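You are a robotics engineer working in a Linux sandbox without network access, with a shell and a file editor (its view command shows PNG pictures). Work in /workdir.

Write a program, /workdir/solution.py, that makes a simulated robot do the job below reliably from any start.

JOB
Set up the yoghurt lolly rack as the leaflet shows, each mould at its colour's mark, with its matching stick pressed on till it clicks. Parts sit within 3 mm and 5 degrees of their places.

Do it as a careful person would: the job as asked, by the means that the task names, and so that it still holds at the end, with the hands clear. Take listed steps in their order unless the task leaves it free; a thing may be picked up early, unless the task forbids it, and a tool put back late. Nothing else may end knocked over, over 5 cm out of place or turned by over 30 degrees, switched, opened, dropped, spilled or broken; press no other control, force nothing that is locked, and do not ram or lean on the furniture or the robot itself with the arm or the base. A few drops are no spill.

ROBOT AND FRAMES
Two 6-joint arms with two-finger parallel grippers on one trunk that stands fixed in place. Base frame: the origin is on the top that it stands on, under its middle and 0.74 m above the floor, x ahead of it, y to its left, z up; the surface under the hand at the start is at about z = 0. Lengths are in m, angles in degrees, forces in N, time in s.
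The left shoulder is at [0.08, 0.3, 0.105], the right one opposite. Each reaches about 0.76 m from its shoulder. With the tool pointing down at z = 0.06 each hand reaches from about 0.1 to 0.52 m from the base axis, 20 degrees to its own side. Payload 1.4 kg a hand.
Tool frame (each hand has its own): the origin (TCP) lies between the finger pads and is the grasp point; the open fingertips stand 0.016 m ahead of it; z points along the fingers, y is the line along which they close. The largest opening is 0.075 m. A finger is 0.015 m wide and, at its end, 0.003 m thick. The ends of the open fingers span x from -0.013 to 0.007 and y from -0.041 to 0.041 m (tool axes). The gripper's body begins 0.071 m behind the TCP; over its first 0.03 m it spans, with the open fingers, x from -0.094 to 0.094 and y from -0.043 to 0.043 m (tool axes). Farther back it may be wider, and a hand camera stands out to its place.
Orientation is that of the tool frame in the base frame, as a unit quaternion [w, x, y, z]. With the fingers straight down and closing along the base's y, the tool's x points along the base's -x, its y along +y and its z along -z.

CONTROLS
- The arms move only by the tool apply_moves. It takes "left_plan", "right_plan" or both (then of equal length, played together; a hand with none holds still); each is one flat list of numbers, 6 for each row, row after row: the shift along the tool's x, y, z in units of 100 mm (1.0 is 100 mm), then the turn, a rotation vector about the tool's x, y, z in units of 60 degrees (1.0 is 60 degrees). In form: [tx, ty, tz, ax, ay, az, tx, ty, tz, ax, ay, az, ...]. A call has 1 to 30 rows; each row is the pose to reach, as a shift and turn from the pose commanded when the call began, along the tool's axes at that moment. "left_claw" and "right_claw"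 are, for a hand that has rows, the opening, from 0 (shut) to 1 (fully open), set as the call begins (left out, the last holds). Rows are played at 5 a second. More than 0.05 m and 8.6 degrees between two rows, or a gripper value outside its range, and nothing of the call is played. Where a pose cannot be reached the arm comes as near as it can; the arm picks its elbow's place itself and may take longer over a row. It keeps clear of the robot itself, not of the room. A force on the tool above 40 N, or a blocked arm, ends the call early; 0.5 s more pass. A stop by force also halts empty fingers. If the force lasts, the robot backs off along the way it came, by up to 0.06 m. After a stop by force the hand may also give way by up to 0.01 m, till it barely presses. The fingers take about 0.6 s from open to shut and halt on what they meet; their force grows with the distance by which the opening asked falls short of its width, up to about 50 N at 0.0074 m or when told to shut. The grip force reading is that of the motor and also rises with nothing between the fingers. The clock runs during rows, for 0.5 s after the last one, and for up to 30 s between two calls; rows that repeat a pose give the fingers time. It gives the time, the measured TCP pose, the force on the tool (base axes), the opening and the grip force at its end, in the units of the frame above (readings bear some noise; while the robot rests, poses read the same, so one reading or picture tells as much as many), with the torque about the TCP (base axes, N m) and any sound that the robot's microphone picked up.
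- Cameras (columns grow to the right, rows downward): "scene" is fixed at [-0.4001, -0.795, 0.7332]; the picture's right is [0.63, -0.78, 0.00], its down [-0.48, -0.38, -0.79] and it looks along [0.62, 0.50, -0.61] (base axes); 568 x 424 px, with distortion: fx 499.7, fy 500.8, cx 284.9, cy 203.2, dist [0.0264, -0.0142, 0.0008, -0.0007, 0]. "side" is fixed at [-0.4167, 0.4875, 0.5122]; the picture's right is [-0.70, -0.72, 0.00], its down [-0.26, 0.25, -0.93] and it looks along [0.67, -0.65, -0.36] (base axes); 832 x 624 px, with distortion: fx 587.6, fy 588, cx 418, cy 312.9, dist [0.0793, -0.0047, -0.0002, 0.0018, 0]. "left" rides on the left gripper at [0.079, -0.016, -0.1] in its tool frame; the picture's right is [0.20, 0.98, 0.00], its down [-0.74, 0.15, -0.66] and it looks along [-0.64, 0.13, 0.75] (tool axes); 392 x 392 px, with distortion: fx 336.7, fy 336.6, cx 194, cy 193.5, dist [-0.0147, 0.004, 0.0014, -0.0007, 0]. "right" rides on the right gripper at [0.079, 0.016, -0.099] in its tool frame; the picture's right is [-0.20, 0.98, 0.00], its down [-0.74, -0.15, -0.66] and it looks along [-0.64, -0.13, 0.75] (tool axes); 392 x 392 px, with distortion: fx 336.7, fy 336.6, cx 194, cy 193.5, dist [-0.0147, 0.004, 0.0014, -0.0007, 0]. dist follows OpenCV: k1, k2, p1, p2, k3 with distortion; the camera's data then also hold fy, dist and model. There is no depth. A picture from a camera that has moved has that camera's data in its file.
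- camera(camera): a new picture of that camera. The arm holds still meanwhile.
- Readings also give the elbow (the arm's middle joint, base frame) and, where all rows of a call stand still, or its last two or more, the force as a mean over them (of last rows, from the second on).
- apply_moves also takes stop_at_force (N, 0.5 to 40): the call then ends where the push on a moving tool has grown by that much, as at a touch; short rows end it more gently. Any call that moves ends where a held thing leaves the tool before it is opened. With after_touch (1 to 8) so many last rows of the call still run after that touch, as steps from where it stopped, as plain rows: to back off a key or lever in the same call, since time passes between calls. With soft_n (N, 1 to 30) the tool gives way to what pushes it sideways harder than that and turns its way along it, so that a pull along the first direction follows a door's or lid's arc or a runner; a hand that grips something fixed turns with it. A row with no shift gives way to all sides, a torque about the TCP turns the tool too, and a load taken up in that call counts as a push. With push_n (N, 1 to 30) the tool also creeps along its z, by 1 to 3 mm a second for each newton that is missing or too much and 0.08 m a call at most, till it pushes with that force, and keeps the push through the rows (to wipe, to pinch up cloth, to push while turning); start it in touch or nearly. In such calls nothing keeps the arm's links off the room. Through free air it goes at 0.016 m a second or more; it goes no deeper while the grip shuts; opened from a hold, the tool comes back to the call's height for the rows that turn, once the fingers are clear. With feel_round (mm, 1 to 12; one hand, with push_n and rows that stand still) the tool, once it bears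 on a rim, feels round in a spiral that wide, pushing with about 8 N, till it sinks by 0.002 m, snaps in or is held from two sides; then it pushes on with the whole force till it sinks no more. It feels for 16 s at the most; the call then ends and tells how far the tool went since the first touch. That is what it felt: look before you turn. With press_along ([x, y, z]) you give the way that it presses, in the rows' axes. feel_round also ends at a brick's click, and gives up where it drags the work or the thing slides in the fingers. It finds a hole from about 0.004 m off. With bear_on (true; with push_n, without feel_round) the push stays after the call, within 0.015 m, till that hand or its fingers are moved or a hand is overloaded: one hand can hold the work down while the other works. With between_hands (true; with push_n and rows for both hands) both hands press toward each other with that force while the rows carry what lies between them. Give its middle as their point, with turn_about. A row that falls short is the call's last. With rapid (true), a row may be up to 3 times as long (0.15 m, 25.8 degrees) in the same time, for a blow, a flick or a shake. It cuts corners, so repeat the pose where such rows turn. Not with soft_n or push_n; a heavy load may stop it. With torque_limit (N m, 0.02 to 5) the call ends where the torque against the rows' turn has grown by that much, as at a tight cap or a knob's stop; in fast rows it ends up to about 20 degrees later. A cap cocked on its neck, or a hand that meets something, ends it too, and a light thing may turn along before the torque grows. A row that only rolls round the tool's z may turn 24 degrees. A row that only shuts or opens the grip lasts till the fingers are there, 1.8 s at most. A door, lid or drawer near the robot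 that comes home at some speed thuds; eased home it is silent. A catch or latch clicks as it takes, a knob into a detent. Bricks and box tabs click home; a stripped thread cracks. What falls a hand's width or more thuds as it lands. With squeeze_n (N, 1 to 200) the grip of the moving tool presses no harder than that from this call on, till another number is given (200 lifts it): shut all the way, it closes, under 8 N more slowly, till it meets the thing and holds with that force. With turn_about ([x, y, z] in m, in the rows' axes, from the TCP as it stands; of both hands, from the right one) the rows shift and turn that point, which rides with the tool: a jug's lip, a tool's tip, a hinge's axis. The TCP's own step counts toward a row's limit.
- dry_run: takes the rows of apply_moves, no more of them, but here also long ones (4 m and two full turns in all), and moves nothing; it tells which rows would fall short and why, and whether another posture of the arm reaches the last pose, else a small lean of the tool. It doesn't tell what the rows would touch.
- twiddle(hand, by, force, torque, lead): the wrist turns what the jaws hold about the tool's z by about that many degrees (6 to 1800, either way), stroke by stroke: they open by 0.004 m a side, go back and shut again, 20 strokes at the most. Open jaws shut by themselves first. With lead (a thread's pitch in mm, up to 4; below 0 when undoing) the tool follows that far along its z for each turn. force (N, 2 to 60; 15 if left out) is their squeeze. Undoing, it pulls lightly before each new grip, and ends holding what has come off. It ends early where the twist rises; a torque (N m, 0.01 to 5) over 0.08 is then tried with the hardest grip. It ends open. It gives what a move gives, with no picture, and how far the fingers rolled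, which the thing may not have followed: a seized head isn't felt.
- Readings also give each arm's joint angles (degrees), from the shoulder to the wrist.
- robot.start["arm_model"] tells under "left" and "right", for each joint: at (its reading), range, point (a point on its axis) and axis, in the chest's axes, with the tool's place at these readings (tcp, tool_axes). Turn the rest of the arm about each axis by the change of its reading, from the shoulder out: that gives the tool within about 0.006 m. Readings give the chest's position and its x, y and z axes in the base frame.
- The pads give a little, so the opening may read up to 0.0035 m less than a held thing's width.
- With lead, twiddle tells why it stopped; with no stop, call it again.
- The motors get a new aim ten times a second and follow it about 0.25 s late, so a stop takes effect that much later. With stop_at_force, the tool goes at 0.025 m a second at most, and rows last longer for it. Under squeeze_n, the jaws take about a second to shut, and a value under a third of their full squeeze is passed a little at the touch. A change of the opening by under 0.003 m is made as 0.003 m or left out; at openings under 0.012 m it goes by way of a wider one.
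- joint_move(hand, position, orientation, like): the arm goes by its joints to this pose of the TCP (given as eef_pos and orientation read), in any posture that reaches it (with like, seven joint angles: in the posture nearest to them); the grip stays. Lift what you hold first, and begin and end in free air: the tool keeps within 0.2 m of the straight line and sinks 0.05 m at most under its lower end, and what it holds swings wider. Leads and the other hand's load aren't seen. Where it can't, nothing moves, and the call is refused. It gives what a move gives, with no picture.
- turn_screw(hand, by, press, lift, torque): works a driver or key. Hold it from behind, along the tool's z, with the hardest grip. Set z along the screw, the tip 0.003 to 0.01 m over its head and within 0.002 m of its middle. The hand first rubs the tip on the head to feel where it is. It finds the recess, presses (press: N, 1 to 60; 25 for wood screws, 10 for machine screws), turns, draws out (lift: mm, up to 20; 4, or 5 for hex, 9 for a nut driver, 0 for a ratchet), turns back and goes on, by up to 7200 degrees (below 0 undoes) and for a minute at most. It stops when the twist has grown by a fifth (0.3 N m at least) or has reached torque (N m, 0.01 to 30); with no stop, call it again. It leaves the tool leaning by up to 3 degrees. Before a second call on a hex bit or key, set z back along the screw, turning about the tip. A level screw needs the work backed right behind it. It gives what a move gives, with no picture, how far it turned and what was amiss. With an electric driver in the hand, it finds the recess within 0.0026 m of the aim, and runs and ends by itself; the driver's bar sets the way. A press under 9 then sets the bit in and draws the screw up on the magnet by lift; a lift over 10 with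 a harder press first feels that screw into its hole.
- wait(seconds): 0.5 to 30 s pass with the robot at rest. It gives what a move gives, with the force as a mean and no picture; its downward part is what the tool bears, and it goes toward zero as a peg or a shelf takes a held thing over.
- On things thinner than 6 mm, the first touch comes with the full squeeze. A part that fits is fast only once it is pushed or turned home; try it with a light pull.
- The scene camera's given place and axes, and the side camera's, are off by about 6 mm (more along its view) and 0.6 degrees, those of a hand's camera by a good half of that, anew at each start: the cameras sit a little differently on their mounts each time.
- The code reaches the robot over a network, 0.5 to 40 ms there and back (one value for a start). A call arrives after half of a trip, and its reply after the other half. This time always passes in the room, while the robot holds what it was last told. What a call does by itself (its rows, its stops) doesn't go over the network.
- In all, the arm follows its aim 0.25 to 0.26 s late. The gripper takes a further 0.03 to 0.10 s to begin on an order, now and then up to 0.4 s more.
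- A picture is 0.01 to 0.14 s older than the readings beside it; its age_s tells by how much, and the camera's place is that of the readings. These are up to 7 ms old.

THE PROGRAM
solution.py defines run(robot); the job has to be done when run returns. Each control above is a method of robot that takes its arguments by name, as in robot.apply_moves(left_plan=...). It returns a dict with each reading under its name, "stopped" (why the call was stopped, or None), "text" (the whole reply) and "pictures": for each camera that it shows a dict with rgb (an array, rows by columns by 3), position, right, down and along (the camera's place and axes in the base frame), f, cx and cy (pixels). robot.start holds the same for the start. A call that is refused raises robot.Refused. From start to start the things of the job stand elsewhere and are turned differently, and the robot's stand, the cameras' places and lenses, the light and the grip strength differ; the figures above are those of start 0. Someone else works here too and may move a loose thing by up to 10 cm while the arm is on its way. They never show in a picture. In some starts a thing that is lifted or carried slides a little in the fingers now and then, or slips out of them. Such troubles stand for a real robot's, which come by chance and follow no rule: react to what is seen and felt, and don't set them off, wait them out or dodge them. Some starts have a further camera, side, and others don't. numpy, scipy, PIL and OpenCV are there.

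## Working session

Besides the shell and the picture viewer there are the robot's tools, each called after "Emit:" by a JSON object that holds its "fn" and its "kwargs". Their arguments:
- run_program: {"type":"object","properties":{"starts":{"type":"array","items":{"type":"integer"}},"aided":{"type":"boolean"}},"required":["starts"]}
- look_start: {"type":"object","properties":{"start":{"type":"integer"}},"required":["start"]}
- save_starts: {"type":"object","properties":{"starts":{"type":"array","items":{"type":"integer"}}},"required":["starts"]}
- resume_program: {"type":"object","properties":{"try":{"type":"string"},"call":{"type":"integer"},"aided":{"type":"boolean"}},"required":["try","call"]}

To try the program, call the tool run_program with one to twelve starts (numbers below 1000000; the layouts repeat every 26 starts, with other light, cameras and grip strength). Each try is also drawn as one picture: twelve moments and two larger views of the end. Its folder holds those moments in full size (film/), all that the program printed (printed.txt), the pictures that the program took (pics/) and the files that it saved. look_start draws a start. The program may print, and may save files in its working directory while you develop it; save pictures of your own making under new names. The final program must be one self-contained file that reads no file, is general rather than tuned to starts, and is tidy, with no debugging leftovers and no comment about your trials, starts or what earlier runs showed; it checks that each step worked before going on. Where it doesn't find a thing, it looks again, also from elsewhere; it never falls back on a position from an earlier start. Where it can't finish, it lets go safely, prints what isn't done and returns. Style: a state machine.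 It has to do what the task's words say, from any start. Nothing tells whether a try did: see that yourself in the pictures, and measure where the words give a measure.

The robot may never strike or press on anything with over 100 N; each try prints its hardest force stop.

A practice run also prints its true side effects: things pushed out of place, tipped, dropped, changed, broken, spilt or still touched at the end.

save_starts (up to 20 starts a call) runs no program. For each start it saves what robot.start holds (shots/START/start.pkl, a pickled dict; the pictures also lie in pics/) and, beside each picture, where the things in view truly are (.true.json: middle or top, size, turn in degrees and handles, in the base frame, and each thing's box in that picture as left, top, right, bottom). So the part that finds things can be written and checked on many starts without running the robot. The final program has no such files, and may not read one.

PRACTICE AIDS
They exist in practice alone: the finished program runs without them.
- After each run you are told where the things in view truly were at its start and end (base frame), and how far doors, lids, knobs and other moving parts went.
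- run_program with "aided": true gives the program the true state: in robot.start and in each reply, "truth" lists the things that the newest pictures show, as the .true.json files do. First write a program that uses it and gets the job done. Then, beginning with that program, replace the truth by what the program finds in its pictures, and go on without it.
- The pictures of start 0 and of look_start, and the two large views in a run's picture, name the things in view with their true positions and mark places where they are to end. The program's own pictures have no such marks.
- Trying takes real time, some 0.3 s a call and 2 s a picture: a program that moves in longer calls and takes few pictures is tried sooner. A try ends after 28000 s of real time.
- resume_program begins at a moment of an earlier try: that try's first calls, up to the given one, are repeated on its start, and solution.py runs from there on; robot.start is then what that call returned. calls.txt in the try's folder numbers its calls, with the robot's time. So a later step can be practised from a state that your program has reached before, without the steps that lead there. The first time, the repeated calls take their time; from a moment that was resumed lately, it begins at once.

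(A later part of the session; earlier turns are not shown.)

```bash
cd /workdir && cat src/30_vision.py
```

```text
# --------------------------------------------------------------------------
# Pictures, and the fitting of a part's edges to one of them.
# --------------------------------------------------------------------------

# Hue from, hue to (degrees) and least saturation, with the table's colour as white.
HUES = {"pink": (-50, -8, 0.24), "orange": (35, 64, 0.22), "yellow": (66, 105, 0.26),
        "brown": (-6, 35, 0.15), "blue": (-155, -100, 0.2), "wood": (34, 62, 0.14)}
CHANNELS = {name: index for index, name in enumerate([*HUES, "light", "dark"])}
TABLE_CHROMA = (0.05, 0.17)
GRIPPER_ROW = 0.83  # the share of a picture's rows that the gripper's body leaves free


def table_colour(image):
    logs = np.log(image + 6)
    plain = np.linalg.norm(logs[..., :2] - logs[..., 1:] - TABLE_CHROMA, axis=-1) < 0.2
    pixels = image[plain & (image[..., 1] > 70)]
    return np.median(pixels[::7], 0) if len(pixels) > 500 else np.array([137, 130, 109])


class View:
    """A picture of a hand's camera, with the state of the arm that took it."""

    def __init__(self, picture, arm, arm_boxes):
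        self.arm, self.gap, self.sweep = arm, arm.gap, arm.sweep
        self.arm_boxes = arm_boxes  # what may hide things: the other arm, and its own upper arm
        self.q = arm.ideal_angles(camera_pose(picture) @ inverse(arm.given_mount), arm.q[0])
        self.loads = arm.loads(self.q)
        self.focal = np.array([picture["f"], picture.get("fy", picture["f"])])
        self.centre = np.array([picture["cx"], picture["cy"]])
        self.size = np.array(picture["rgb"].shape[1::-1])
        matrix = np.r_[np.c_[np.diag(self.focal), self.centre], [(0, 0, 1)]]
        maps = cv2.initUndistortRectifyMap(matrix, np.array(picture.get("dist", np.zeros(5)), float),
                                           None, matrix, tuple(map(int, self.size)), cv2.CV_32FC1)
        image = cv2.remap(picture["rgb"].astype(np.float32), *maps, cv2.INTER_CUBIC,
                          borderMode=cv2.BORDER_REPLICATE)
        self.image = cv2.GaussianBlur(np.maximum(image, 0), (0, 0), 0.6)
        self.sightings, self.weight = [], 1.0
        self.refresh()
        self.features = self.measure_features()

    def refresh(self):
        self.pose, self.jacobian = self.arm.camera_jacobian(self.q, self.sweep, self.loads)

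    def forget_picture(self):
        self.image = self.features = self.brighter_than_wood = None

    def measure_features(self):
        """For each channel, how much each pixel belongs to it."""
        image = cv2.GaussianBlur(self.image, (0, 0), 0.5)
        image /= table_colour(image)
        red, green = np.moveaxis(image[..., :2] - image[..., 1:], -1, 0)
        hue, saturation = np.arctan2(green, red) / DEG, np.hypot(red, green) / (image.max(-1) + 0.1)
        maps = [ramp(hue, low - 4, low + 4) * ramp(hue, high + 4, high - 4)
                * ramp(saturation, 0.75 * least, 1.2 * least) for low, high, least in HUES.values()]
        self.brighter_than_wood = np.maximum(ramp(saturation, 0.3, 0.45), ramp(np.hypot(red, green), 0.3, 0.42))
        light = 4 * np.log(self.image.mean(-1) + 10)
        return np.array(maps + [light, -light], np.float32)

    def discount_wood(self, mask):
        """Where wood may show, it takes a stronger colour to count as orange."""
        orange, where = self.features[CHANNELS["orange"]], cv2.dilate(mask, np.ones((9, 9), np.uint8)) > 0
        orange[where] = np.minimum(orange, self.brighter_than_wood)[where]

    def cover_gripper(self):
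        covered = np.zeros(self.size[::-1], np.uint8)
        for piece in finger_pieces(self.gap):
            fill(covered, self.project(apply(inverse(self.arm.mount), piece)))
        self.covered = cv2.dilate(covered, np.ones((7, 7), np.uint8)) > 0
        self.covered[int(GRIPPER_ROW * self.size[1]):] = True

    def project(self, points):
        return points[..., :2] / np.maximum(points[..., 2:], 0.01) * self.focal + self.centre

    def on_level(self, pixel, height):
        """The point at this height above the table that shows at this pixel."""
        ray = self.pose[:3, :3] @ np.r_[(pixel - self.centre) / self.focal, 1]
        return self.pose[:3, 3] + ray * (height - self.pose[2, 3]) / min(ray[2], -0.05)

    def inside(self, pixels):
        return ((pixels > 3) & (pixels < self.size - 4)).all(-1)

    def index(self, pixels):
        pixels = np.clip(pixels + 0.5, 0, self.size - 1).astype(int)
        return pixels[..., 1], pixels[..., 0]

    def shows(self, pixels):
        return self.inside(pixels) & ~self.covered[self.index(pixels)]

    def evidence(self, pixels, normals, channels):
        """How well the picture has an edge at each pixel, from -1 to 1."""
        inner = self.features[(channels, *self.index(pixels - 2 * normals))]
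        outer = self.features[(channels, *self.index(pixels + 2 * normals))]
        return np.clip(inner - outer, -1, 1)

    def find_edges(self, pixels, normals, channels, reach):
        """How far along each normal the edge lies, and whether there is one."""
        steps = np.arange(-reach - 2.5, reach + 2.6, 0.5)
        lines = (pixels[:, None] + steps[:, None] * normals[:, None]).astype(np.float32)
        rows = lines + np.c_[0 * channels, channels * self.size[1]].astype(np.float32)[:, None]
        profile = cv2.remap(self.features.reshape(-1, self.size[0]), rows, None, cv2.INTER_LINEAR)
        sums, middle = np.cumsum(profile, 1), np.arange(5, len(steps) - 5)
        drop = (sums[:, middle - 1] - sums[:, middle - 5] - sums[:, middle + 4] + sums[:, middle]) / 4
        best = (np.sqrt(np.maximum(drop, 0)) * np.exp(-0.4 * (steps[middle] / reach) ** 2)).argmax(1)
        each = np.arange(len(pixels))
        colours = cv2.remap(self.image, lines, None, cv2.INTER_CUBIC)
        slope = np.linalg.norm(np.gradient(colours, axis=1), axis=2)
        around = slope[each[:, None], middle[best, None] + np.arange(-4, 5)]
        peaks = around[:, 1:-1] * (around[:, 1:-1] >= np.maximum(around[:, :-2], around[:, 2:]))
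        peak, sharp = peaks.argmax(1), peaks.any(1)
        before, top, after = (around[each, peak + k] for k in range(3))
        fraction = np.clip((before - after) / np.minimum(before - 2 * top + after, -1e-6), -1, 1)
        found = (drop[each, best] > 0.3) & (around.max(1) > 1.2)
        return steps[middle[best]] + sharp * (0.5 * (peak - 3) + 0.25 * fraction), found


def fill(mask, pixels):
    hull = cv2.convexHull(np.round(np.clip(pixels, -2000, 2000) * 16).astype(np.int32))
    cv2.fillConvexPoly(mask, hull, 1, shift=4)


def shadow(view, pose, pieces, corner=0, scale=1.0, shape=None):
    """The pixels that these pieces cover, in a scaled part of the picture."""
    mask = np.zeros(view.size[::-1] if shape is None else shape, np.uint8)
    for piece in pieces:
        seen = apply(inverse(view.pose) @ pose, piece)
        if seen[:, 2].max() > 0.03 and seen[:, 2].min() > 0:
            fill(mask, (view.project(seen) - corner + 0.5) * scale - 0.5)
    return mask


class Outline:
    """The outer edge of some convex pieces that stand out in one channel."""

    def __init__(self, pieces, channel):
        self.pieces, self.channel = pieces, CHANNELS[channel]
        self.corners = np.vstack(pieces)

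    def trace(self, view, pose):
        """Points of the edge in the part's axes, with normals in the picture and channels."""
        hulls = []
        for piece in self.pieces:
            seen = apply(pose, piece)
            pixels = view.project(seen)
            order = cv2.convexHull(pixels.astype(np.float32), returnPoints=False).ravel()
            sides = np.roll(pixels[order], -1, 0) - pixels[order]
            hulls.append((piece[order], seen[order, 2], pixels[order], sides, unit(sides[:, ::-1] * [1, -1])))
        ends = [np.r_[0, np.cumsum(np.linalg.norm(hull[3], axis=1))] for hull in hulls]
        spacing = max(2.5, sum(end[-1] for end in ends) / 300)
        points, normals = [], []
        for hull, end in zip(hulls, ends):
            corners, depths, pixels, sides, outward = hull
            along = np.arange(spacing / 2, end[-1], spacing)
            side = np.searchsorted(end, along) - 1
            share, following = (along - end[side]) / np.diff(end)[side], (side + 1) % len(corners)
            beside = pixels[side] + share[:, None] * sides[side] + 1.5 * outward[side]
            free = np.ones(len(side), bool)
            for other in hulls:
                if other is not hull:
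                    free &= (beside @ other[4].T - (other[2] * other[4]).sum(1)).max(1) > 0.5
            share = share * depths[side] / (share * depths[side] + (1 - share) * depths[following])
            points.append((corners[side] + share[:, None] * (corners[following] - corners[side]))[free])
            normals.append(outward[side][free])
        points = np.vstack(points)
        return points, np.vstack(normals), np.full(len(points), self.channel)


class Drawing:
    """Level edges of a part. An edge above a wall moves to its foot where the wall shows."""

    def __init__(self, edges):
        edges = np.vstack(edges)
        self.corners, self.outward = edges[:, :3], edges[:, 3:6]
        self.walls, self.channels = edges[:, 6], edges[:, 7].astype(int)

    def trace(self, view, pose):
        eye = inverse(pose)[:3, 3]
        points = self.corners.copy()
        points[:, 2] -= self.walls * (((eye - points) * self.outward).sum(1) > 0)
        pixels = view.project(apply(pose, points))
        along = view.project(apply(pose, points + 1e-4 * self.outward[:, [1, 0, 2]] * [1, -1, 0])) - pixels
        return points, unit(along[:, ::-1] * [1, -1]), self.channels


class MouldOutline(Outline):
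    """A mould's outline and, from above, the inner edge of its rim."""

    def __init__(self, colour):
        super().__init__(PIECES["mould"], colour)
        self.rim = Drawing([edge_loop(43.6, 22.4, 4.9, (0, 0, 84.6), "light", True, spacing=2.5)])

    def trace(self, view, pose):
        edges = [super().trace(view, pose)]
        if unit(inverse(pose)[:3, 3] - (0, 0, MOULD_HEIGHT))[Z] > 0.65:
            edges.append(self.rim.trace(view, pose))
        return [np.concatenate(parts) for parts in zip(*edges)]


def edge_loop(length, width, radius, centre, channel, hole=False, wall=0.0, spacing=4.0):
    """Rows of a Drawing round a rectangle; the channel is strong on the side of the material."""
    corners = ring(length, width, radius, 0, 5) / MM
    sides = np.roll(corners, -1, 0) - corners
    ends = np.r_[0, np.cumsum(np.linalg.norm(sides, axis=1))]
    along = np.arange(spacing / 2, ends[-1], spacing)
    side = np.searchsorted(ends, along) - 1
    direction = unit(sides[side])
    points = (corners[side] + (along - ends[side])[:, None] * direction + centre) * MM
    outward = direction[:, [1, 0, 2]] * [1, -1, 0] * (-1 if hole else 1)
    return np.c_[points, outward, np.full((len(side), 2), (wall * MM, CHANNELS[channel]))]


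def plate_drawing():
    rim = edge_loop(374, 57.8, 0, (0, 0, 8), "light", spacing=6)
    edges = [rim[(rim[:, 4] < 0.5) | (np.abs(rim[:, 0]) > 160 * MM)]]
    edges += [edge_loop(9.1, 9.1, 4.55, (x, 0, 8), "light", True, spacing=3) for x in (-174, 174)]
    for index, colour in enumerate(COLOURS):
        x = (index - 2) * PITCH / MM
        mark = edge_loop(52, 11.8, 0, (x, 21.65, 8), colour, spacing=3)
        edges += [edge_loop(45.8, 25.7, 5, (x, 0, 8), "light", True), mark[mark[:, 4] < 0.5]]
    return Drawing(edges)


def base_drawing():
    top, wall = 14, 14 - POCKET_FLOOR / MM
    return Drawing([edge_loop(320, 40, 0, (0, 0, top), "dark", wall=wall, spacing=6)] + [
        edge_loop(41, 22.2, 5, (k * PITCH / MM, 0, top), "dark", True, wall) for k in range(-2, 3)])


def model_of(kind, colour):
    if colour:
        return MouldOutline(colour) if kind == "mould" else Outline(PIECES[kind], colour)
    if kind == "block":
        return Outline([np.vstack([ring(150, 190, 0, z, 1) for z in (0, 56)])], "wood")
    if kind == "leaflet":
        return Outline([apply(SHEET, ring(420, 297, 0, 0, 1))], "light")
    return {"plate": plate_drawing, "base": base_drawing, "rest": lambda: None}[kind]()


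def pixel_motion(view, pose, points):
    """How the pixels of these points move with a twist of the part (points x 2 x 6)."""
    seen = apply(pose, points)
    depth = np.maximum(seen[:, 2, None, None], 0.01)
    slopes = (pose[:2, :3] - seen[:, :2, None] / depth * pose[2, :3]) * view.focal[:, None] / depth
    return np.concatenate([cross(points[:, None], slopes), slopes], -1)


class Fit:
    """A model's pose in a camera's axes, fitted from a guess with this covariance.

    `count` of its edge points should show (`showing` is their share of all), and
    `share` of those do; `root` weighs a twist away from the fitted pose. No edge is
    expected behind the `blockers`, nor against the pixels that are `alike` in colour.
    """

    def __init__(self, view, model, guess, covariance, blockers=None, alike=None):
        self.view, self.model, self.blockers, self.alike = view, model, blockers, alike
        self.guess, self.pose, self.covariance = guess, guess, covariance
        self.count, self.share, self.showing, self.surprise = 0, 0.0, 0.0, 0.0
        if self.trace():
            reach = self.search()
            for reach in [r for r in (9, 6) if r <= reach] + [4, 3, 2, 2]:
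                if not self.step(reach):
                    break

    def trace(self):
        view, corners = self.view, apply(self.pose, self.model.corners)
        pixels = view.project(corners[corners[:, 2] > 0.03])
        if not len(pixels) or (pixels.max(0) < 0).any() or (pixels.min(0) > view.size).any():
            return False
        points, normals, channels = self.model.trace(view, self.pose)
        pixels = view.project(apply(self.pose, points))
        shown = view.inside(pixels) & (apply(self.pose, points)[:, 2] > 0.03)
        if self.blockers is not None:
            shown &= view.shows(pixels + 2 * normals) & view.shows(pixels - 2 * normals)
            shown &= ~self.blockers.hide(view.pose[:3, 3], apply(view.pose @ self.pose, points))
            shown &= self.alike[view.index(pixels + 3 * normals)] == 0
        else:
            shown &= pixels[:, 1] < 0.75 * view.size[1]
        self.count, self.showing, self.share = shown.sum(), shown.sum() / max(len(shown), 1), 0.0
        self.pixels, self.normals, self.channels = pixels[shown], normals[shown], channels[shown]
        self.motion = pixel_motion(view, self.pose, points[shown])
        return self.count >= 16

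    def search(self):
        """Slides the edges over the picture; returns how far off they may still be."""
        every = slice(None, None, max(1, self.count // 70))
        pixels, normals, channels = self.pixels[every], self.normals[every], self.channels[every]
        motion, mean = self.motion[every], self.motion.mean(0)
        doubt = mean @ self.covariance @ mean.T + np.eye(2)
        gain = self.covariance @ mean.T @ np.linalg.inv(doubt)
        twists = np.random.default_rng(0).normal(size=(14, 6)) @ np.linalg.cholesky(self.covariance).T
        twists -= twists @ (gain @ mean).T
        warp = np.sqrt(np.mean(np.einsum("nij,kj,ni->kn", motion, twists, normals) ** 2))
        radius = min(3 * np.sqrt(np.linalg.eigvalsh(doubt)[1]), 56)
        if radius > 5:
            steps = np.arange(-radius, radius + 1, max(2, radius / 18))
            slides = np.stack(np.meshgrid(steps, steps), -1).reshape(-1, 2)
            penalty = 0.01 * (slides @ np.linalg.inv(doubt) * slides).sum(1)
            best = -np.inf
            for twist in [np.zeros(6), *twists][:15 if warp > 2.5 else 1]:
                slid = pixels + motion @ twist + slides[:, None]
                found = self.view.evidence(slid, normals, channels) * self.view.inside(slid)
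                scores = found.mean(1) - penalty
                if scores.max() > best:
                    best = scores.max()
                    self.pose = self.guess @ from_twist(twist + gain @ slides[scores.argmax()])
        return 3 * warp + 3

    def step(self, reach):
        if not self.trace():
            return False
        offsets, found = self.view.find_edges(self.pixels, self.normals, self.channels, reach)
        slopes = np.einsum("nij,ni->nj", self.motion, self.normals)
        moved, prior = to_twist(inverse(self.guess) @ self.pose), np.linalg.inv(self.covariance)
        noise = 0.17 * reach * np.sqrt(max(1, found.sum() / 25))
        twist = np.zeros(6)
        for _ in range(3):
            weights = found / noise / np.sqrt(1 + ((offsets - slopes @ twist) / (reach / 3)) ** 2)
            rows = slopes * weights[:, None]
            twist = np.linalg.solve(rows.T @ rows + prior, rows.T @ (offsets * weights) - prior @ moved)
        left = offsets - slopes @ twist
        self.pose = self.pose @ from_twist(twist)
        self.share = np.mean(found & (np.abs(left) < 1.0))
        self.surprise = np.sqrt((moved + twist) @ prior @ (moved + twist))
        self.root = np.linalg.qr(np.c_[rows, -left * weights], mode="r")[:6]
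        return True

    def good(self, share=0.55):
        return self.share >= share and self.surprise < 5

    def absent(self):
        return self.count >= 30 and self.showing > 0.4 and self.share < 0.3

    def room_pose(self):
        return self.view.pose @ self.pose
```

```bash
cd /workdir && cat src/40_world.py
```

```text
# --------------------------------------------------------------------------
# What is known of the room. The arms' errors and the places of the things are
# adjusted together, so that they explain all pictures taken so far.
# --------------------------------------------------------------------------

LEVEL = spread((0.1, 0.1, 30), (50, 50, 0.2))  # how well a resting place is known, in room axes
ROUGHLY_LEVEL = spread((4, 4, 30), (50, 50, 2))
PICTURE_NOISE = spread(0.12, 0.4)  # of an arm's pose, beyond its modelled errors
FIT_NOISE = spread(0.12, 0.15)
NUDGE = spread(0.5, 0.8)  # what a thing may have moved by unnoticed
JUST_PUT = spread((2, 2, 3), (2, 2, 3))
PUSHED = spread((4, 4, 6), (6, 6, 4))
# How well a grip is known, in the tool's axes: once seen, just taken, and after a slip.
HOLDS = (spread(0.15, 0.15), spread((0.8, 1.5, 0.8), (0.8, 0.5, 0.8)), spread((5, 10, 5), (6, 1, 7)))
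PICTURES_KEPT = 18
SURELY_GONE = 3  # misses


class Place:
    """Where a thing rests for a while. Its twists are in room axes, about its origin."""

    def __init__(self, pose, doubt):
        self.pose, self.first_guess, self.doubt = pose, pose, doubt
        self.columns = None

    def drift(self):
        turned = to_twist(self.pose @ inverse(self.first_guess))[:3]
        return np.r_[turned, self.pose[:3, 3] - self.first_guess[:3, 3]]


class Thing:
    def __init__(self, kind, colour=None):
        self.kind, self.colour = kind, colour
        self.name = f"{colour} {kind}" if colour else kind
        self.model = model_of(kind, colour)
        self.place = None  # while it rests somewhere known
        self.holder = self.grasp = None  # while it is held: the arm, and the grasp that it took
        self.grip = None  # its pose in the tool's axes
        self.fit = None  # the latest good one
        self.misses = 0  # how many pictures in a row should have shown it, and did not
        self.fitted = False  # it sits where it belongs
        self.clicked = False  # a stick has snapped onto its mould

    @property
    def pose(self):
        return self.holder.pose() @ self.grip if self.holder else self.place.pose

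    @property
    def lost(self):
        return self.misses >= (SURELY_GONE if self.fitted else 1)

    @property
    def missing(self):
        return not self.holder and (self.lost or not self.place)

    def shown_in(self, view):
        return self.fit is not None and self.fit.view is view

    def seen_in(self, view):
        """Its pose as this view shows it, or else as all views do."""
        return self.fit.room_pose() if self.shown_in(view) else self.pose

    def boxes(self, pose=None):
        pose = self.pose if pose is None else pose
        return [(pose @ part, half, radius) for part, half, radius in BOXES[self.kind]]


class World:
    def __init__(self, start):
        self.arms = [Arm(side, start) for side in ("left", "right")]
        self.plate, self.base, self.rest, self.block, self.leaflet = (
            Thing(kind) for kind in ("plate", "base", "rest", "block", "leaflet"))
        self.moulds = [Thing("mould", colour) for colour in COLOURS]
        self.sticks = [Thing("stick", colour) for colour in COLOURS]
        self.things = [self.plate, self.base, self.rest, self.block, self.leaflet,
                       *self.moulds, *self.sticks]
        for index, arm in enumerate(self.arms):
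            arm.columns = np.arange(ERROR_COUNT) + index * ERROR_COUNT
        self.views, self.places = [], []
        self.covariance = np.diag(np.tile(ERROR_SPREAD, 2) ** 2)

    def put(self, thing, pose, doubt, fit=None):
        """Gives a thing a new place, near this pose and as the fit shows it."""
        former, thing.place, thing.fit, thing.misses = thing.place, Place(pose, doubt), None, 0
        thing.place.columns = len(self.covariance) + np.arange(6)
        self.places.append(thing.place)
        self.covariance = np.pad(self.covariance, (0, 6))
        self.covariance[-6:, -6:] = np.diag(np.minimum(doubt, spread(4, 5)) ** 2)
        if fit:
            thing.place.pose, thing.fit = fit.room_pose(), fit
            self.record(fit, thing.place)
            self.adjust(2)
        if thing is self.plate and thing.fitted:  # the rack moves as a whole
            for part in [self.base] + [part for part in self.moulds + self.sticks if part.fitted]:
                self.put(part, thing.pose @ inverse(former.pose) @ part.pose, JUST_PUT)

    def support_of(self, thing):
        if thing.kind == "stick":
            return self.moulds[COLOURS.index(thing.colour)]
        return self.plate if thing.kind == "mould" else self.base

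    def goals(self, thing):
        """The poses in which a part sits as the leaflet shows."""
        support = self.support_of(thing)
        support = self.goals(support)[0] if thing.clicked else support.pose
        if thing.kind == "plate":
            goal = support @ shift(z=PLATE_ON_POSTS)
            return [goal if goal[:3, X] @ self.leaflet.pose[:3, X] > 0 else goal @ HALF_TURN]
        goal = support @ (shift(z=MOULD_HEIGHT) if thing.kind == "stick"
                          else shift(SLOTS[thing.colour], 0, POCKET_FLOOR - PLATE_ON_POSTS))
        return [goal, goal @ HALF_TURN]

    def nearest_goal(self, thing):
        return min(self.goals(thing), key=lambda goal: difference(goal, thing.pose)[1])

    def buried(self, thing):
        """Whether a thing is mostly hidden by the part that has been put on it."""
        return any((part.fitted or part.clicked) and self.support_of(part) is thing
                   for part in (self.plate, *self.sticks))

    def other(self, arm):
        return self.arms[arm is self.arms[0]]

    def take(self, thing, arm, grasp, grip):
        arm.held, thing.holder, thing.grasp, thing.place = thing, arm, grasp, None
        thing.grip, thing.fit, thing.misses, thing.fitted, arm.offering = grip, None, 0, False, None

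    def let_go(self, thing, pose, doubt=JUST_PUT, fit=None):
        thing.holder.held, thing.holder = None, None
        self.put(thing, pose, doubt, fit)

    def hold_out(self, thing, view):
        """From now on a held part counts as resting in the air, where this view shows it."""
        thing.holder.offering = thing.grasp, thing.grip
        self.let_go(thing, thing.pose, PUSHED, thing.fit if thing.shown_in(view) else None)

    def aim_error(self, view):
        """How far off the direction of a view may be."""
        slopes, columns = view.jacobian[:3], view.arm.columns
        return np.sqrt(np.trace(slopes @ self.covariance[np.ix_(columns, columns)] @ slopes.T))

    def on_table(self, points):
        depth = apply(inverse(self.leaflet.pose), points)[..., 1] if self.leaflet.place else 0
        return (depth < 0.22) & (depth > -0.65) & self.within_reach(points[..., :2], 0.85)

    def promise(self, points):
        """How likely a thing is to lie at each of these points: most of all in the open, near the rack."""
        if not self.leaflet.place:
            return np.ones(len(points))
        furniture = [part for thing in (self.leaflet, self.block) if thing.place for part in thing.boxes()]
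        free = Boxes(furniture).distances(points).min(0) > 0
        nearness = ramp(np.linalg.norm(points - self.rest.pose[:3, 3], axis=1), 0.75, 0.5)
        return self.on_table(points) * (0.05 + 0.95 * free * nearness)

    def within_reach(self, spots, reach):
        return np.min([np.linalg.norm(spots - arm.foot[:2, 3], axis=-1) for arm in self.arms], 0) < reach

    def boxes(self, but=(), mover=None):
        """The room's furniture, the robot's stand, and all things at rest."""
        boxes = STAND + [(arm.foot @ pose, half, radius) for arm in self.arms if arm is not mover
                         for pose, half, radius in FOOT]
        return boxes + [part for thing in self.things if thing.place and thing not in but
                        for part in thing.boxes()]

    def blockers(self, view, thing):
        but = (thing, self.rest, self.base) if thing is self.plate else (thing,)
        held = view.arm.held.boxes() if view.arm.held not in (None, thing) else []
        return Boxes(self.boxes(but) + held + view.arm_boxes)

    def slopes(self, view, pose):
        """How a pose in the view changes with the camera's twist and with that of its place."""
        return -adjoint(inverse(pose) @ view.pose), adjoint(inverse(rotation_of(pose)))

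    def fit_at(self, view, thing, pose, doubt=None):
        """Fits a thing at its place or, given a doubt, at a pose that is only supposed."""
        by_camera, by_place = self.slopes(view, pose)
        slopes, columns = by_camera @ view.jacobian, view.arm.columns
        if doubt is None:
            slopes, columns, doubt = np.c_[slopes, by_place], np.r_[columns, thing.place.columns], NUDGE
        covariance = (slopes @ self.covariance[np.ix_(columns, columns)] @ slopes.T
                      + by_camera * PICTURE_NOISE ** 2 @ by_camera.T + by_place * doubt ** 2 @ by_place.T)
        return Fit(view, thing.model, inverse(view.pose) @ pose, covariance,
                   self.blockers(view, thing), self.coloured(view, thing.colour, thing))

    def coloured(self, view, colour, but=None):
        """The pixels in which the known things of a colour should show."""
        mask = np.zeros(view.size[::-1], np.uint8)
        for thing in self.things:
            if colour and thing is not but and (thing.holder or thing.place and not thing.lost):
                pieces = MARKS[colour] if thing is self.plate else PIECES[thing.kind] if thing.colour == colour else []
                mask |= shadow(view, thing.pose, pieces) if pieces else 0
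        return mask

    def fit_held(self, view, thing, grip, doubt):
        slopes = adjoint(inverse(grip))
        return Fit(view, thing.model, inverse(view.arm.mount) @ grip, slopes * doubt ** 2 @ slopes.T,
                   self.blockers(view, thing), self.coloured(view, thing.colour, thing))

    def sight_held(self, view, thing):
        """Fits the thing in the hand that took the picture, supposing no more slip than it takes."""
        *fits, slipped = (self.fit_held(view, thing, thing.grip, doubt) for doubt in HOLDS[thing.fit is None:])
        best = max(fit.share for fit in fits)
        fit = next((fit for fit in fits if fit.good(max(best - 0.12, 0.45))), fits[-1])
        if slipped.good(max(0.8, fit.share + 0.2) if fit.good(0.45) else 0.6):
            fit = slipped
        thing.misses = int(fit.absent() and slipped.absent())
        if fit.good(0.5):
            thing.fit, thing.grip = fit, view.arm.mount @ fit.pose
        return fit

    def add_view(self, picture, arm):
        view = View(picture, arm, self.other(arm).boxes() + arm.boxes()[:len(LINK_BALLS[0][1])])
        earlier = [other for other in self.views if other.arm is arm and abs(other.gap - view.gap) < 0.02]
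        self.views.append(view)
        for old in self.views[:-PICTURES_KEPT]:
            old.forget_picture()
        if arm.held is None and len(earlier) < 4:
            columns, slopes = arm.columns[MOUNT], adjoint(arm.mount)
            covariance = slopes @ self.covariance[np.ix_(columns, columns)] @ slopes.T
            fit = Fit(view, Outline(finger_pieces(view.gap), "dark"), inverse(arm.mount),
                      covariance + np.diag(spread(0.3, 0.5) ** 2))
            if fit.good(0.45):
                self.record(fit, None)
                self.adjust()
        view.cover_gripper()
        self.mask_wood(view)
        return view

    def mask_wood(self, view):
        for thing in (self.block, self.rest):
            if thing.place:
                view.discount_wood(shadow(view, shift(), [corners_of(part) for part in thing.boxes()]))

    def record(self, fit, place):
        """Keeps a fit of the thing at this place, or of the fingers, for the adjustment."""
        noise = FIT_NOISE * (1 if place else 3)
        blur = np.eye(6) + fit.root[:, :6] * noise ** 2 @ fit.root[:, :6].T
        root = np.linalg.solve(np.linalg.cholesky(blur), fit.root)
        fit.view.sightings.append((place, inverse(fit.pose), root))
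        fit.view.weight = None

    def sight(self, view, thing):
        """Looks for a thing at its place; returns the fit, good or not."""
        fit = self.fit_at(view, thing, thing.place.pose)
        if fit.good() and not any(place is thing.place for place, _, _ in view.sightings):
            self.record(fit, thing.place)
            thing.fit, thing.misses = fit, 0
        return fit

    def update(self, view):
        """Fits the things that a new view should show."""
        if view.arm.held:
            self.sight_held(view, view.arm.held)
        for thing in self.things:
            if thing.place and thing.model and not self.buried(thing):
                fit = self.sight(view, thing)
                if fit.good() and self.aim_error(view) > 0.7 * DEG:
                    self.adjust(2)
                elif not fit.good(0.7) and not self.follow(view, thing, fit):
                    thing.misses += fit.absent()
        if view.sightings:
            self.adjust()

    def follow(self, view, thing, fit):
        """Moves a thing to where a close view shows it far better than at its place."""
        awaited = view.arm.held and self.support_of(view.arm.held) is thing
        if thing is self.leaflet or thing.colour and thing.fitted and not awaited:
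            return False
        if fit.count < 50 or fit.pose[2, 3] > 0.35 or self.aim_error(view) > 0.4 * DEG:
            return False
        on_the_level = thing.place.doubt is LEVEL or not thing.colour
        doubt = LEVEL if on_the_level else PUSHED
        wider = self.fit_at(view, thing, thing.pose, np.minimum(doubt, PUSHED))
        better = wider.good(max(0.75, fit.share + 0.25 if fit.surprise < 5 else 0)) and wider.count >= 50
        if better:
            view.sightings = [sighting for sighting in view.sightings if sighting[0] is not thing.place]
            self.put(thing, thing.pose, doubt, wider)
        return better

    def equations(self, view):
        """A view's whitened misfits, their slopes, and the unknowns that these belong to."""
        count = len(view.sightings)
        misfits, slopes = np.zeros(6 * count), np.zeros((6 * count, ERROR_COUNT + 6 * count))
        shared, columns = np.zeros((6 * count, 6)), [view.arm.columns]
        for index, (place, back, root) in enumerate(view.sightings):
            rows = slice(6 * index, 6 * index + 6)
            if place:
                by_camera, by_place = self.slopes(view, place.pose)
                pose, shared[rows] = inverse(view.pose) @ place.pose, root[:, :6] @ by_camera
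                slopes[rows, :ERROR_COUNT] = shared[rows] @ view.jacobian
                slopes[rows, ERROR_COUNT + rows.start:][:, :6] = root[:, :6] @ by_place
            else:
                pose = inverse(view.arm.mount)
                slopes[rows, MOUNT] = -root[:, :6] @ adjoint(view.arm.mount)
            columns.append(place.columns if place else np.full(6, -1))
            misfits[rows] = root @ np.r_[to_twist(back @ pose), 1]
        whiten = np.linalg.inv(np.linalg.cholesky(np.eye(6 * count) + shared * PICTURE_NOISE ** 2 @ shared.T))
        columns = np.concatenate(columns)
        return whiten @ misfits, whiten @ slopes[:, columns >= 0], columns[columns >= 0]

    def adjust(self, rounds=1):
        doubts = np.concatenate([ERROR_SPREAD] * 2 + [place.doubt for place in self.places])
        for _ in range(rounds):
            drifts = [arm.errors - USUAL_ERRORS for arm in self.arms] + [p.drift() for p in self.places]
            normal, gradient = np.diag(doubts ** -2.0), np.concatenate(drifts) / doubts ** 2
            for view in self.views:
                if view.sightings:
                    misfits, slopes, columns = self.equations(view)
                    view.weight = 1 / (1 + np.mean(misfits ** 2) / 4) if view.weight else 1.0
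                    normal[np.ix_(columns, columns)] += view.weight * slopes.T @ slopes
                    gradient[columns] += view.weight * slopes.T @ misfits
            self.covariance = np.linalg.inv(normal)
            step = -self.covariance @ gradient
            for arm in self.arms:
                arm.set_errors(arm.errors + step[arm.columns])
            for place in self.places:
                place.pose = shift(*place.pose[:3, 3]) @ from_twist(step[place.columns]) @ rotation_of(place.pose)
            for view in self.views:
                view.refresh()
```

```bash
cd /workdir && cat src/45_search.py src/50_paths.py
```

```text
# --------------------------------------------------------------------------
# Finding things whose place is unknown: rough guesses, then fits in all views.
# --------------------------------------------------------------------------

def resting(kind, rotation, support=0.0):
    """A part turned this way with its lowest point on a support, its middle over the origin."""
    corners = apply(rotation, np.vstack(PIECES[kind]))
    x, y, _ = (corners.max(0) + corners.min(0)) / 2
    return shift(-x, -y, support - corners[:, 2].min()) @ rotation


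# How a part may rest: its pose, the span of headings that differ, and how surely it does so.
RESTS = {
    "mould": [(shift(), 180, LEVEL), (resting("mould", turn(X, 92.6 * DEG)), 360, ROUGHLY_LEVEL),
              (resting("mould", turn(Y, 93.7 * DEG)), 360, ROUGHLY_LEVEL)],
    "stick": [(shift(z=BLOCK_HEIGHT + PLUG_DEPTH), 180, ROUGHLY_LEVEL)] + [
        (resting("stick", turn(X, tilt * DEG)), 360, ROUGHLY_LEVEL) for tilt in (74, 90, 112)],
}
TUMBLES = [turn(X, tilt * DEG) @ turn(Z, roll * DEG) for tilt in range(12, 180, 22) for roll in (0, 45, 90, 135)]
TUMBLED = spread(12, 12)


def blobs(mask, least):
    count, labels, stats, centres = cv2.connectedComponentsWithStats(mask.astype(np.uint8))
    order = sorted(range(1, count), key=lambda index: -stats[index, 4])[:8]
    return [(labels == index, centres[index]) for index in order if stats[index, 4] >= least]


def colour_mask(view, colour):
    return (view.features[CHANNELS[colour]] > 0.5) & ~view.covered


def plate_guesses(view, height):
    """Poses of the plate that put its colour marks on patches of their colours."""
    marks = [(index - 2, view.on_level(centre, height + PLATE_THICKNESS))
             for index, colour in enumerate(COLOURS) for _, centre in blobs(colour_mask(view, colour), 20)]
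    guesses = []
    for (i, first), (j, second) in itertools.combinations(marks, 2):
        if i < j and abs(np.linalg.norm(second - first) / ((j - i) * PITCH) - 1) < 0.25:
            x, y, _ = (first + second) / 2
            pose = flat(x, y, np.arctan2(*(second - first)[1::-1]), height) @ shift(-(i + j) / 2 * PITCH, -0.0216)
            support = {k for k, point in marks
                       if np.linalg.norm(apply(pose, (k * PITCH, 0.0216, PLATE_THICKNESS)) - point) < 0.016}
            guesses.append((len(support) + (j - i) / 10, pose))
    return distinct([pose for _, pose in best_of(guesses, len(guesses))], 3)


def distinct(poses, count):
    chosen = []
    for pose in poses:
        if all(np.any(np.greater(difference(pose, other), (0.025, 0.3))) for other in chosen):
            chosen.append(pose)
            if len(chosen) == count:
                break
    return chosen


def probes(kind):
    """Pairs of points of which the first is stronger than the second in the thing's channel."""
    if kind == "base":
        pairs = [((x, 0, 12), other) for x in (-96, -32, 32, 96)
                 for other in ((x - 32, 0, 10), (x + 32, 0, 10), (x, 33, 7), (x, -33, 7))]
        return np.array(pairs) * MM, "dark"
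    length, width = (150, 190) if kind == "block" else (420, 297)
    edge = edge_loop(length, width, 0, (0, 0, 0), "wood", spacing=(length + width) / 9)
    pairs = edge[:, None, :3] + edge[:, None, 3:6] * [[-0.012], [0.012]]
    if kind == "block":
        return np.vstack([pairs, pairs + [0, 0, BLOCK_HEIGHT]]), "wood"
    return apply(SHEET, pairs), "light"


def sweep_guesses(kind, views, spots, headings, known):
    """The poses on the table at which the views together agree best with the thing's probes."""
    pairs, channel = probes(kind)
    scores = np.zeros((len(headings), len(spots)), np.float32)
    for view in views:
        back = inverse(view.pose)
        seen = apply(back, np.c_[spots, np.zeros(len(spots))]).astype(np.float32)
        near = (np.abs(view.project(seen) - view.centre) < 0.8 * view.size).all(1) & (seen[:, 2] > 0.05)
        if not near.any():
            continue
        hidden = view.covered | (shadow(view, shift(), known) > 0)
        feature = np.where(hidden, np.nan, view.features[CHANNELS[channel]])
        camera = np.c_[np.diag(view.focal), view.centre]
        camera = np.r_[camera, [(0, 0, 1)]].astype(np.float32)
        for row, angle in zip(scores, headings):
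            offsets = (apply(turn(Z, angle), pairs.reshape(-1, 3)) @ back[:3, :3].T).astype(np.float32)
            x, y, depth = (camera @ seen[near].T)[..., None] + (camera @ offsets.T)[:, None]
            depth = np.maximum(depth, np.float32(0.01))
            values = cv2.remap(feature, x / depth, y / depth, cv2.INTER_NEAREST, borderValue=np.nan)
            steps = cv2.patchNaNs(values[:, ::2] - values[:, 1::2], 0)
            row[near] += np.clip(steps, -0.8, 0.8).sum(1)
    best = np.unravel_index(np.argsort(-scores, axis=None)[:400], scores.shape)
    return distinct([flat(*spots[spot], headings[angle]) for angle, spot in zip(*best)], 4)


def grid(frame, xs, ys, step):
    x, y = np.meshgrid(np.arange(*xs, step), np.arange(*ys, step))
    return apply(frame, np.c_[x.ravel(), y.ravel(), 0 * x.ravel()])[:, :2]


class Patch:
    """A patch of a part's colour in a view, against which outlines are matched."""

    def __init__(self, view, mask, centre, depth):
        self.view, self.centre = view, centre
        half = 0.075 / depth * view.focal[0]
        self.corner, self.scale = centre - half, 28 / half
        warp = np.c_[np.eye(2) * self.scale, (0.5 - self.corner) * self.scale - 0.5]
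        self.target, self.shown = (cv2.warpAffine(pixels.astype(np.float32), warp, (56, 56))
                                   for pixels in (mask, ~view.covered))
        self.middle = centroid(self.target)

    def draw(self, pieces, pose):
        return shadow(self.view, pose, pieces, self.corner, self.scale, self.target.shape) * self.shown

    def overlap(self, drawn):
        return np.minimum(drawn, self.target).sum() / max(np.maximum(drawn, self.target).sum(), 1)

    def match(self, pieces, pose):
        """Slides a pose on its level till the outline lies on the patch; returns the overlap and the pose."""
        pixel, middle = self.centre, apply(pose, np.vstack(pieces)).mean(0)
        for _ in range(3):
            moved = shift(*(self.view.on_level(pixel, middle[Z]) - middle)) @ pose
            drawn = self.draw(pieces, moved)
            miss = self.middle - centroid(drawn)
            if not drawn.any() or np.abs(miss).max() < 0.7:
                break
            pixel = pixel + miss / self.scale
        return self.overlap(drawn), moved

    def resting_guesses(self, kind):
        """For each way in which a part may rest, the best poses with their overlap and doubt."""
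        for rest, span, doubt in RESTS[kind]:
            pieces = PIECES[kind][::3] if rest[Z, Z] > 0.9 else PIECES[kind]
            matches = [self.match(pieces, turn(Z, angle * DEG) @ rest) for angle in range(0, span, 15)]
            yield from ((*match, doubt) for match in best_of(matches, 2))

    def tumbled_guesses(self, kind, height):
        """The best poses of a part that is turned any way, with its middle at this height."""
        lowered = shift(z=-np.vstack(PIECES[kind])[:, Z].mean())
        matches = [self.match(PIECES[kind], flat(0, 0, angle * DEG, height) @ tumble @ lowered)
                   for tumble in TUMBLES for angle in range(0, 360, 20)]
        return [(*match, TUMBLED) for match in best_of(matches, 8)]


def centroid(mask):
    moments = cv2.moments(mask)
    return np.array([moments["m10"], moments["m01"]]) / max(moments["m00"], 1e-6)


def best_of(rated, count):
    return sorted(rated, key=lambda entry: -entry[0])[:count]


class Finder:
    """Searches a set of views, all taken since anything was last moved."""

    def __init__(self, world, views):
        self.world, self.views = world, views[-PICTURES_KEPT:]

    def merit(self, thing, pose, doubt, source=None):
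        """Refines a guess; returns how well the views bear it out, and the best fit."""
        rough = doubt if doubt is TUMBLED else np.minimum(doubt, spread(7, 7))
        fits = [self.world.fit_at(view, thing, pose, rough) for view in ([source] if source else self.views)]
        first = max(fits, key=lambda fit: fit.count * fit.share ** 2)
        if not first.good(0.5):
            return 0, first
        pose = first.room_pose()
        fits = [first] + [self.world.fit_at(view, thing, pose, np.minimum(doubt, spread(3, 2)))
                          for view in self.views if view is not first.view]
        return sum(min(fit.count, 100) * fit.showing * (fit.share - 0.55) for fit in fits), first

    def accept(self, guesses):
        """Puts a thing at the best of the guesses (thing, pose, doubt, source), if one is good."""
        rated = [(*self.merit(*guess), guess) for guess in guesses]
        merit, fit, guess = max(rated, key=lambda rating: rating[0], default=(0, None, None))
        if merit > 12:
            self.world.put(*guess[:3], fit)
            self.survey([guess[0]])
        return merit > 12

    def survey(self, things):
        """Fits these things in every view, and adjusts."""
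        for view in self.views:
            rough = self.world.aim_error(view) > 0.7 * DEG
            if any([self.world.sight(view, thing).good() for thing in things if thing.place]) and rough:
                self.world.adjust(2)
        self.world.adjust(2)

    def plate(self):
        world, plate = self.world, self.world.plate
        heights = (PLATE_ON_REST, 0, PLATE_ON_POSTS) if world.rest.place else (PLATE_ON_REST,)
        fits = [(world.fit_at(view, plate, pose, np.minimum(LEVEL, spread(3, 3))), height)
                for view in self.views for height in heights for pose in plate_guesses(view, height)]
        fits = [(fit, height) for fit, height in fits if fit.good(0.7) and fit.count > 100]
        if fits:
            best, height = max(fits, key=lambda pair: pair[0].count * pair[0].share ** 3)
            pose = best.room_pose()
            world.put(plate, flat(*pose[:2, 3], heading(pose), height), LEVEL, best)
            self.survey([plate])
            if not world.rest.place:
                world.put(world.rest, shift(z=-height) @ plate.pose, LEVEL)

    def large(self, thing):
        """The base, the block or the leaflet, which stand round the plate."""
        frame = self.world.rest.pose
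        if thing.kind == "leaflet":
            spots = grid(frame, (-0.25, 0.25), (0.02, 0.3), 0.01)
            headings = heading(frame) + np.arange(-24, 25, 2) * DEG
        elif thing.kind == "base":
            spots, headings = grid(frame, (-0.3, 0.3), (-0.4, 0.1), 0.008), np.arange(0, 180, 4) * DEG
        else:
            spots, headings = grid(frame, (-0.7, 0.7), (-0.5, 0.3), 0.012), np.arange(0, 180, 8) * DEG
        others = [other for other in (self.world.plate, self.world.leaflet) if other.place]
        known = [apply(other.pose, other.model.corners) for other in others]
        room = Boxes([part for other in others for part in other.boxes()])
        spots = spots[room.distances(np.c_[spots, np.full(len(spots), 0.015)]).min(0) > 0.035]
        poses = sweep_guesses(thing.kind, self.views, spots, headings, known)
        self.accept([(thing, pose, LEVEL) for pose in poses])

    def recount(self):
        """Makes sure that the base has not been taken to stand one pocket farther along."""
        base = self.world.base
        poses = [base.pose @ shift(step * PITCH) for step in (0, -1, 1)]
        best = np.argmax([self.merit(base, pose, LEVEL)[0] for pose in poses])
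        if best:
            self.accept([(base, poses[best], LEVEL)])

    def patches(self, colour):
        """Patches of a colour that are large enough for a part and not yet explained, largest first."""
        world, found = self.world, []
        for view in self.views:
            world.mask_wood(view)
            explained = cv2.dilate(world.coloured(view, colour), np.ones((7, 7), np.uint8))
            mask = colour_mask(view, colour) & (explained == 0)
            mask = cv2.morphologyEx(mask.astype(np.uint8), cv2.MORPH_CLOSE, np.ones((3, 3), np.uint8))
            for patch, centre in blobs(mask, 60):
                spot = view.on_level(centre, 0.04)
                depth = np.linalg.norm(spot - view.pose[:3, 3])
                area = patch.sum() * depth ** 2 / view.focal.prod()
                if 450e-6 < area < 8000e-6 and world.on_table(spot) and not self.printed(view, patch):
                    rim = cv2.dilate(patch.astype(np.uint8), np.ones((3, 3), np.uint8)).astype(bool) & ~patch
                    whole = view.shows(np.argwhere(rim)[:, ::-1]).mean()
                    found.append((np.sqrt(patch.sum()) * whole ** 4, view, patch, centre, depth))
        return [Patch(*patch[1:]) for patch in best_of(found, 6)]

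    def printed(self, view, patch):
        leaflet = self.world.leaflet
        return leaflet.place and shadow(view, leaflet.pose, leaflet.model.pieces)[patch].mean() > 0.95

    def height_of(self, patch, colour):
        """The height at which the other views show the most of this colour on the ray through a patch."""
        heights, votes = np.arange(0.01, 0.15, 0.004), 0
        points = np.array([patch.view.on_level(patch.centre, height) for height in heights])
        for view in self.views:
            pixels = view.project(apply(inverse(view.pose), points))
            votes = votes + (colour_mask(view, colour)[view.index(pixels)] - 0.3) * view.shows(pixels)
        return heights[votes > votes.max() - 0.1].mean()

    def guesses(self, thing, patch, thorough):
        """Likely poses of a part that shows as this patch, each with its doubt."""
        guesses = list(patch.resting_guesses(thing.kind))
        if thorough and thing.missing:
            guesses += patch.tumbled_guesses(thing.kind, self.height_of(patch, thing.colour))
        least = max(0.45 if thing.missing else 0.6, max(guess[0] for guess in guesses) - 0.15)
        guesses = [guess[1:] for guess in best_of(guesses, 10 if thorough else 4) if guess[0] > least]
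        if self.world.support_of(thing).fitted:
            goal = self.world.goals(thing)[0]
            if patch.overlap(patch.draw(PIECES[thing.kind], goal)) > 0.2:
                guesses += [(goal, JUST_PUT), (shift(z=15 * MM) @ goal, PUSHED)]
        return guesses

    def small(self, colour, thorough=False):
        """The mould and the stick of a colour, if the views do not show them at their places."""
        wanted = [thing for thing in self.world.things if thing.colour == colour and not thing.holder
                  and (thing.missing or not thing.fitted and not any(map(thing.shown_in, self.views)))]
        for rank, patch in enumerate(self.patches(colour) if wanted else ()):
            if self.accept([(thing, *guess, patch.view) for thing in wanted
                            for guess in self.guesses(thing, patch, thorough and rank < 2)]):
                return self.small(colour, thorough)

    def in_hand(self, thing):
        """A part that has turned in the fingers, in the newest view."""
        view, pieces = self.views[-1], PIECES[thing.kind]
        hand = view.pose @ inverse(view.arm.mount)
        twists = np.random.default_rng(0).normal(size=(1500, 6)) * spread(22, (9, 2, 9))
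        centre = view.project(apply(inverse(view.arm.mount) @ thing.grip, np.vstack(pieces)).mean(0))
        patch = Patch(view, colour_mask(view, thing.colour), centre, 0.13)
        grips = [(patch.overlap(patch.draw(pieces, hand @ grip)), grip)
                 for grip in (from_twist(twist) @ thing.grip for twist in twists)]
        fit = max((self.world.fit_held(view, thing, grip, spread(8, 5)) for _, grip in best_of(grips, 6)),
                  key=lambda fit: fit.count * fit.share ** 3)
        if fit.good(0.7):
            thing.fit, thing.grip, thing.misses = fit, view.arm.mount @ fit.pose, 0

    def everything(self, thorough):
        world = self.world
        if world.plate.missing:
            self.plate()
        if world.rest.place:
            for thing in (world.leaflet, world.base, world.block):
                if thing.missing:
                    self.large(thing)
            for colour in COLOURS:
                self.small(colour, thorough)


# --------------------------------------------------------------------------
# Room to move in, paths through it, and postures to look from.
# --------------------------------------------------------------------------

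HOME = np.array([0, -30, 98, 78, 0, 0]) * DEG  # drawn in, high up
PARKED = np.array([(swing, *shape, 0, 0) for swing in range(-125, 126, 25)
                   for shape in ((-30, 98, 78), (-48, 118, 70), (-15, 45, 70))]) * DEG
JOINT_REACH = np.array([0.4, 0.5, 0.4, 0.25, 0.18, 0.1])  # how far each joint swings the hand
TABLE = box((6000, 6000, 100), (0, 0, -50))
ROOMY = 30 * MM  # clearances are not measured beyond this
MARGIN = 15 * MM  # what a path keeps from all things, except near its ends
WRIST_AHEAD = 30 * MM  # of the first axis, on which the arm cannot be steered
UPPER_ARM_RADIUS = 40 * MM
TALLEST_PART = 0.105  # what stands on the table stays below this
FENCE = 0.245  # an arm stays this near to its foot until the leaflet and the wall are known


class Space:
    """The clearance of an arm with this opening, and with a load (balls in the tool's axes)."""

    def __init__(self, world, arm, gap, load=None, but=(), more=(), alone=False):
        self.arm, self.fenced, other = arm, world.leaflet.place is None, world.other(arm)
        shunned = STAND[1:] + ([] if self.fenced else world.leaflet.boxes()[2:])
        boxes = world.boxes(but, arm) + [TABLE, *more]
        if other.offering:
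            boxes += other.boxes()
        elif not alone:
            shunned += other.boxes() + (other.held.boxes() if other.held else [])
        boxes += [(pose, half, radius + 0.015) for pose, half, radius in shunned]
        self.boxes = Boxes(boxes + [(arm.foot @ pose, half, radius) for pose, half, radius in FOOT])
        self.bodies = arm.bodies(gap) + ([] if load is None else [(6, load)])
        self.floor = -1.0

    def clearance(self, q):
        frames = self.arm.frames(q)
        room = np.minimum(ROOMY, (inverse(frames[0]) @ frames[4])[:, X, 3] - WRIST_AHEAD)
        for link, balls in self.bodies:
            middle = balls[:, :3].mean(0)
            extent = (np.linalg.norm(balls[:, :3] - middle, axis=1) + balls[:, 3]).max()
            points, radii = apply(frames[link], balls[:, :3]), balls[:, 3]
            near = self.boxes.distances(points.mean(1)) < extent + ROOMY
            near[-len(FOOT):] &= link > 1
            chosen, postures = np.nonzero(near)
            np.minimum.at(room, postures, (self.boxes.distances(points[postures], chosen) - radii).min(1))
            if link == 6:
                room = np.minimum(room, beside_upper_arm(frames, balls) - UPPER_ARM_RADIUS)
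                room = np.minimum(room, (points[..., 2] - radii).min(1) - self.floor)
            if self.fenced:
                out = np.linalg.norm(points[..., :2] - self.arm.foot[:2, 3], axis=-1) + radii
                room = np.minimum(room, FENCE + 0.015 - out.max(1))
        return room

    def lowest(self, q):
        """The height of the lowest point of the hand and its load."""
        pose = self.arm.pose(q)
        return np.min([(apply(pose, balls[:, :3])[..., 2] - balls[:, 3]).min(-1)
                       for link, balls in self.bodies if link == 6], 0)

    def free(self, a, b, margin):
        """Whether the straight way between two postures keeps a margin, which is a function of them."""
        line = postures_along([a, b], 0.012)
        return all((self.clearance(part) > margin(part)).all() for part in (line[2::5], line) if len(part))

    def routes(self, start, goal):
        """Likely ways from start to goal, the shortest first."""
        ups = [[end + share * np.r_[0, HOME[1:4] - end[1:4], 0, 0] for share in (0.15, 0.4, 1)]
               + [np.r_[end[0], HOME[1:]]] for end in (start, goal)]
        middle = (start + goal + np.r_[start[0] + goal[0], 2 * HOME[1:]]) / 4
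        detours = np.clip(np.random.default_rng(0).normal(middle, 0.45, (80, 6)), LOWER_LIMITS, UPPER_LIMITS)
        detours = detours[self.clearance(detours) > MARGIN][:20]
        vias = [[]] + [[via] for via in [*ups[0], *ups[1], *detours]] + [[a, b] for a in ups[0] for b in ups[1]]
        vias += [[a, via, b] for a in ups[0][:2] for via in detours for b in ups[1][:2]]
        return sorted(([start, *via, goal] for via in vias), key=lambda route: sum(map(travel, route, route[1:])))

    def path(self, start, goal):
        """Postures from start to goal, above the parts if that can be done; None if there are none."""
        ends = np.array([start, goal])
        room, routes = self.clearance(ends) - 1.5 * MM, self.routes(start, goal)
        floor = min(TALLEST_PART, self.lowest(ends).min() - MARGIN - 3 * MM)
        found = None
        for self.floor, widening in ((floor, 0.15), (-1.0, 0.15), (-1.0, 0.02)):
            known = {}

            def margin(q):
                return np.minimum(MARGIN, (room + widening * travel(q[:, None], ends)).min(1))

            def passable(a, b):
                key = a.tobytes() + b.tobytes()
                if key not in known:
                    known[key] = self.free(a, b, margin)
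                return known[key]

            found = found or next((route for route in routes if all(map(passable, route, route[1:]))), None)
        return found

    def hover(self, pose, height):
        """A roomy posture about this far above or behind a pose, from which it is a short way in."""
        outward = np.arctan2(*(pose[:2, 3] - self.arm.foot[:2, 3])[::-1])
        at = flat(*pose[:2, 3], outward, pose[2, 3])
        poses = np.array([shift(z=height * share * up) @ at @ turn(Y, -lean * DEG) @ inverse(at)
                          @ pose @ shift(z=-height * share * (1 - up))
                          for share in (1, 0.6, 0.3) for lean in (0, 8, 18) for up in (1, 0.5, 0)])
        goal, _ = self.arm.angles(pose)
        q, possible = self.arm.angles(poses)
        room = np.where(possible, self.clearance(q), -1)
        margin = min(self.clearance(goal[None])[0] - 1.5 * MM, 5 * MM)
        for index in np.argsort(-np.minimum(room, 18 * MM) + np.arange(len(q)) * 1e-4):
            if room[index] > margin and self.free(q[index], goal, lambda _: margin):
                return q[index]
        return goal

    def aside(self, pose):
        """The roomiest posture a hand's width to the side of a pose."""
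        poses = np.array([shift(z=up) @ pose @ shift(y=side) for up in (0, 0.04) for side in (0.08, -0.08)] + [pose])
        q, possible = self.arm.angles(poses)
        return q[np.where(possible, np.minimum(self.clearance(q), MARGIN), -1).argmax()]


def travel(a, b):
    """About how far the hand goes between two postures."""
    return np.linalg.norm((a - b) * JOINT_REACH, axis=-1)


def postures_along(route, step):
    return np.vstack([np.linspace(a, b, int(travel(a, b) / step) + 2) for a, b in zip(route, route[1:])])


class Outlooks:
    """Many postures of an arm from which its camera looks at the table."""

    def __init__(self, world, arm):
        random = np.random.default_rng(1)
        q = random.uniform(LOWER_LIMITS, UPPER_LIMITS, (150000, 6))
        q[:, 1] = random.uniform(-55, 55, len(q)) * DEG
        q[:, 3] = random.uniform(115, 200, len(q)) * DEG - q[:, 1] - q[:, 2]
        q = q[np.abs(q[:, 3]) < UPPER_LIMITS[3]]
        cameras = arm.ideal_pose(q) @ arm.given_mount
        q = q[(cameras[:, 2, 2] < -0.5) & (cameras[:, 2, 3] > 0.17)]
        self.fenced = q[Space(world, arm, OPEN, alone=True).clearance(q) > 15 * MM]
        self.free = np.vstack([self.fenced[:1000], q[:5000]])

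    @staticmethod
    def quality(view, cameras, points):
        """How well each camera pose would show each point, from 0 to 1, if nothing is in between."""
        seen = apply(inverse(cameras), points)
        pixels, distance = view.project(seen), np.linalg.norm(seen, axis=-1)
        clear = cv2.distanceTransform(np.pad(~view.covered, 1).astype(np.uint8), cv2.DIST_L2, 3)[1:-1, 1:-1]
        around = clear[view.index(pixels)] * distance / view.focal[0] * (seen[..., 2] > 0.08)
        steep = (cameras[:, None, 2, 3] - points[:, 2]) / distance
        return ramp(around, 0.015, 0.05) * ramp(distance, 1.0, 0.25) * ramp(steep, 0.25, 0.75)
```

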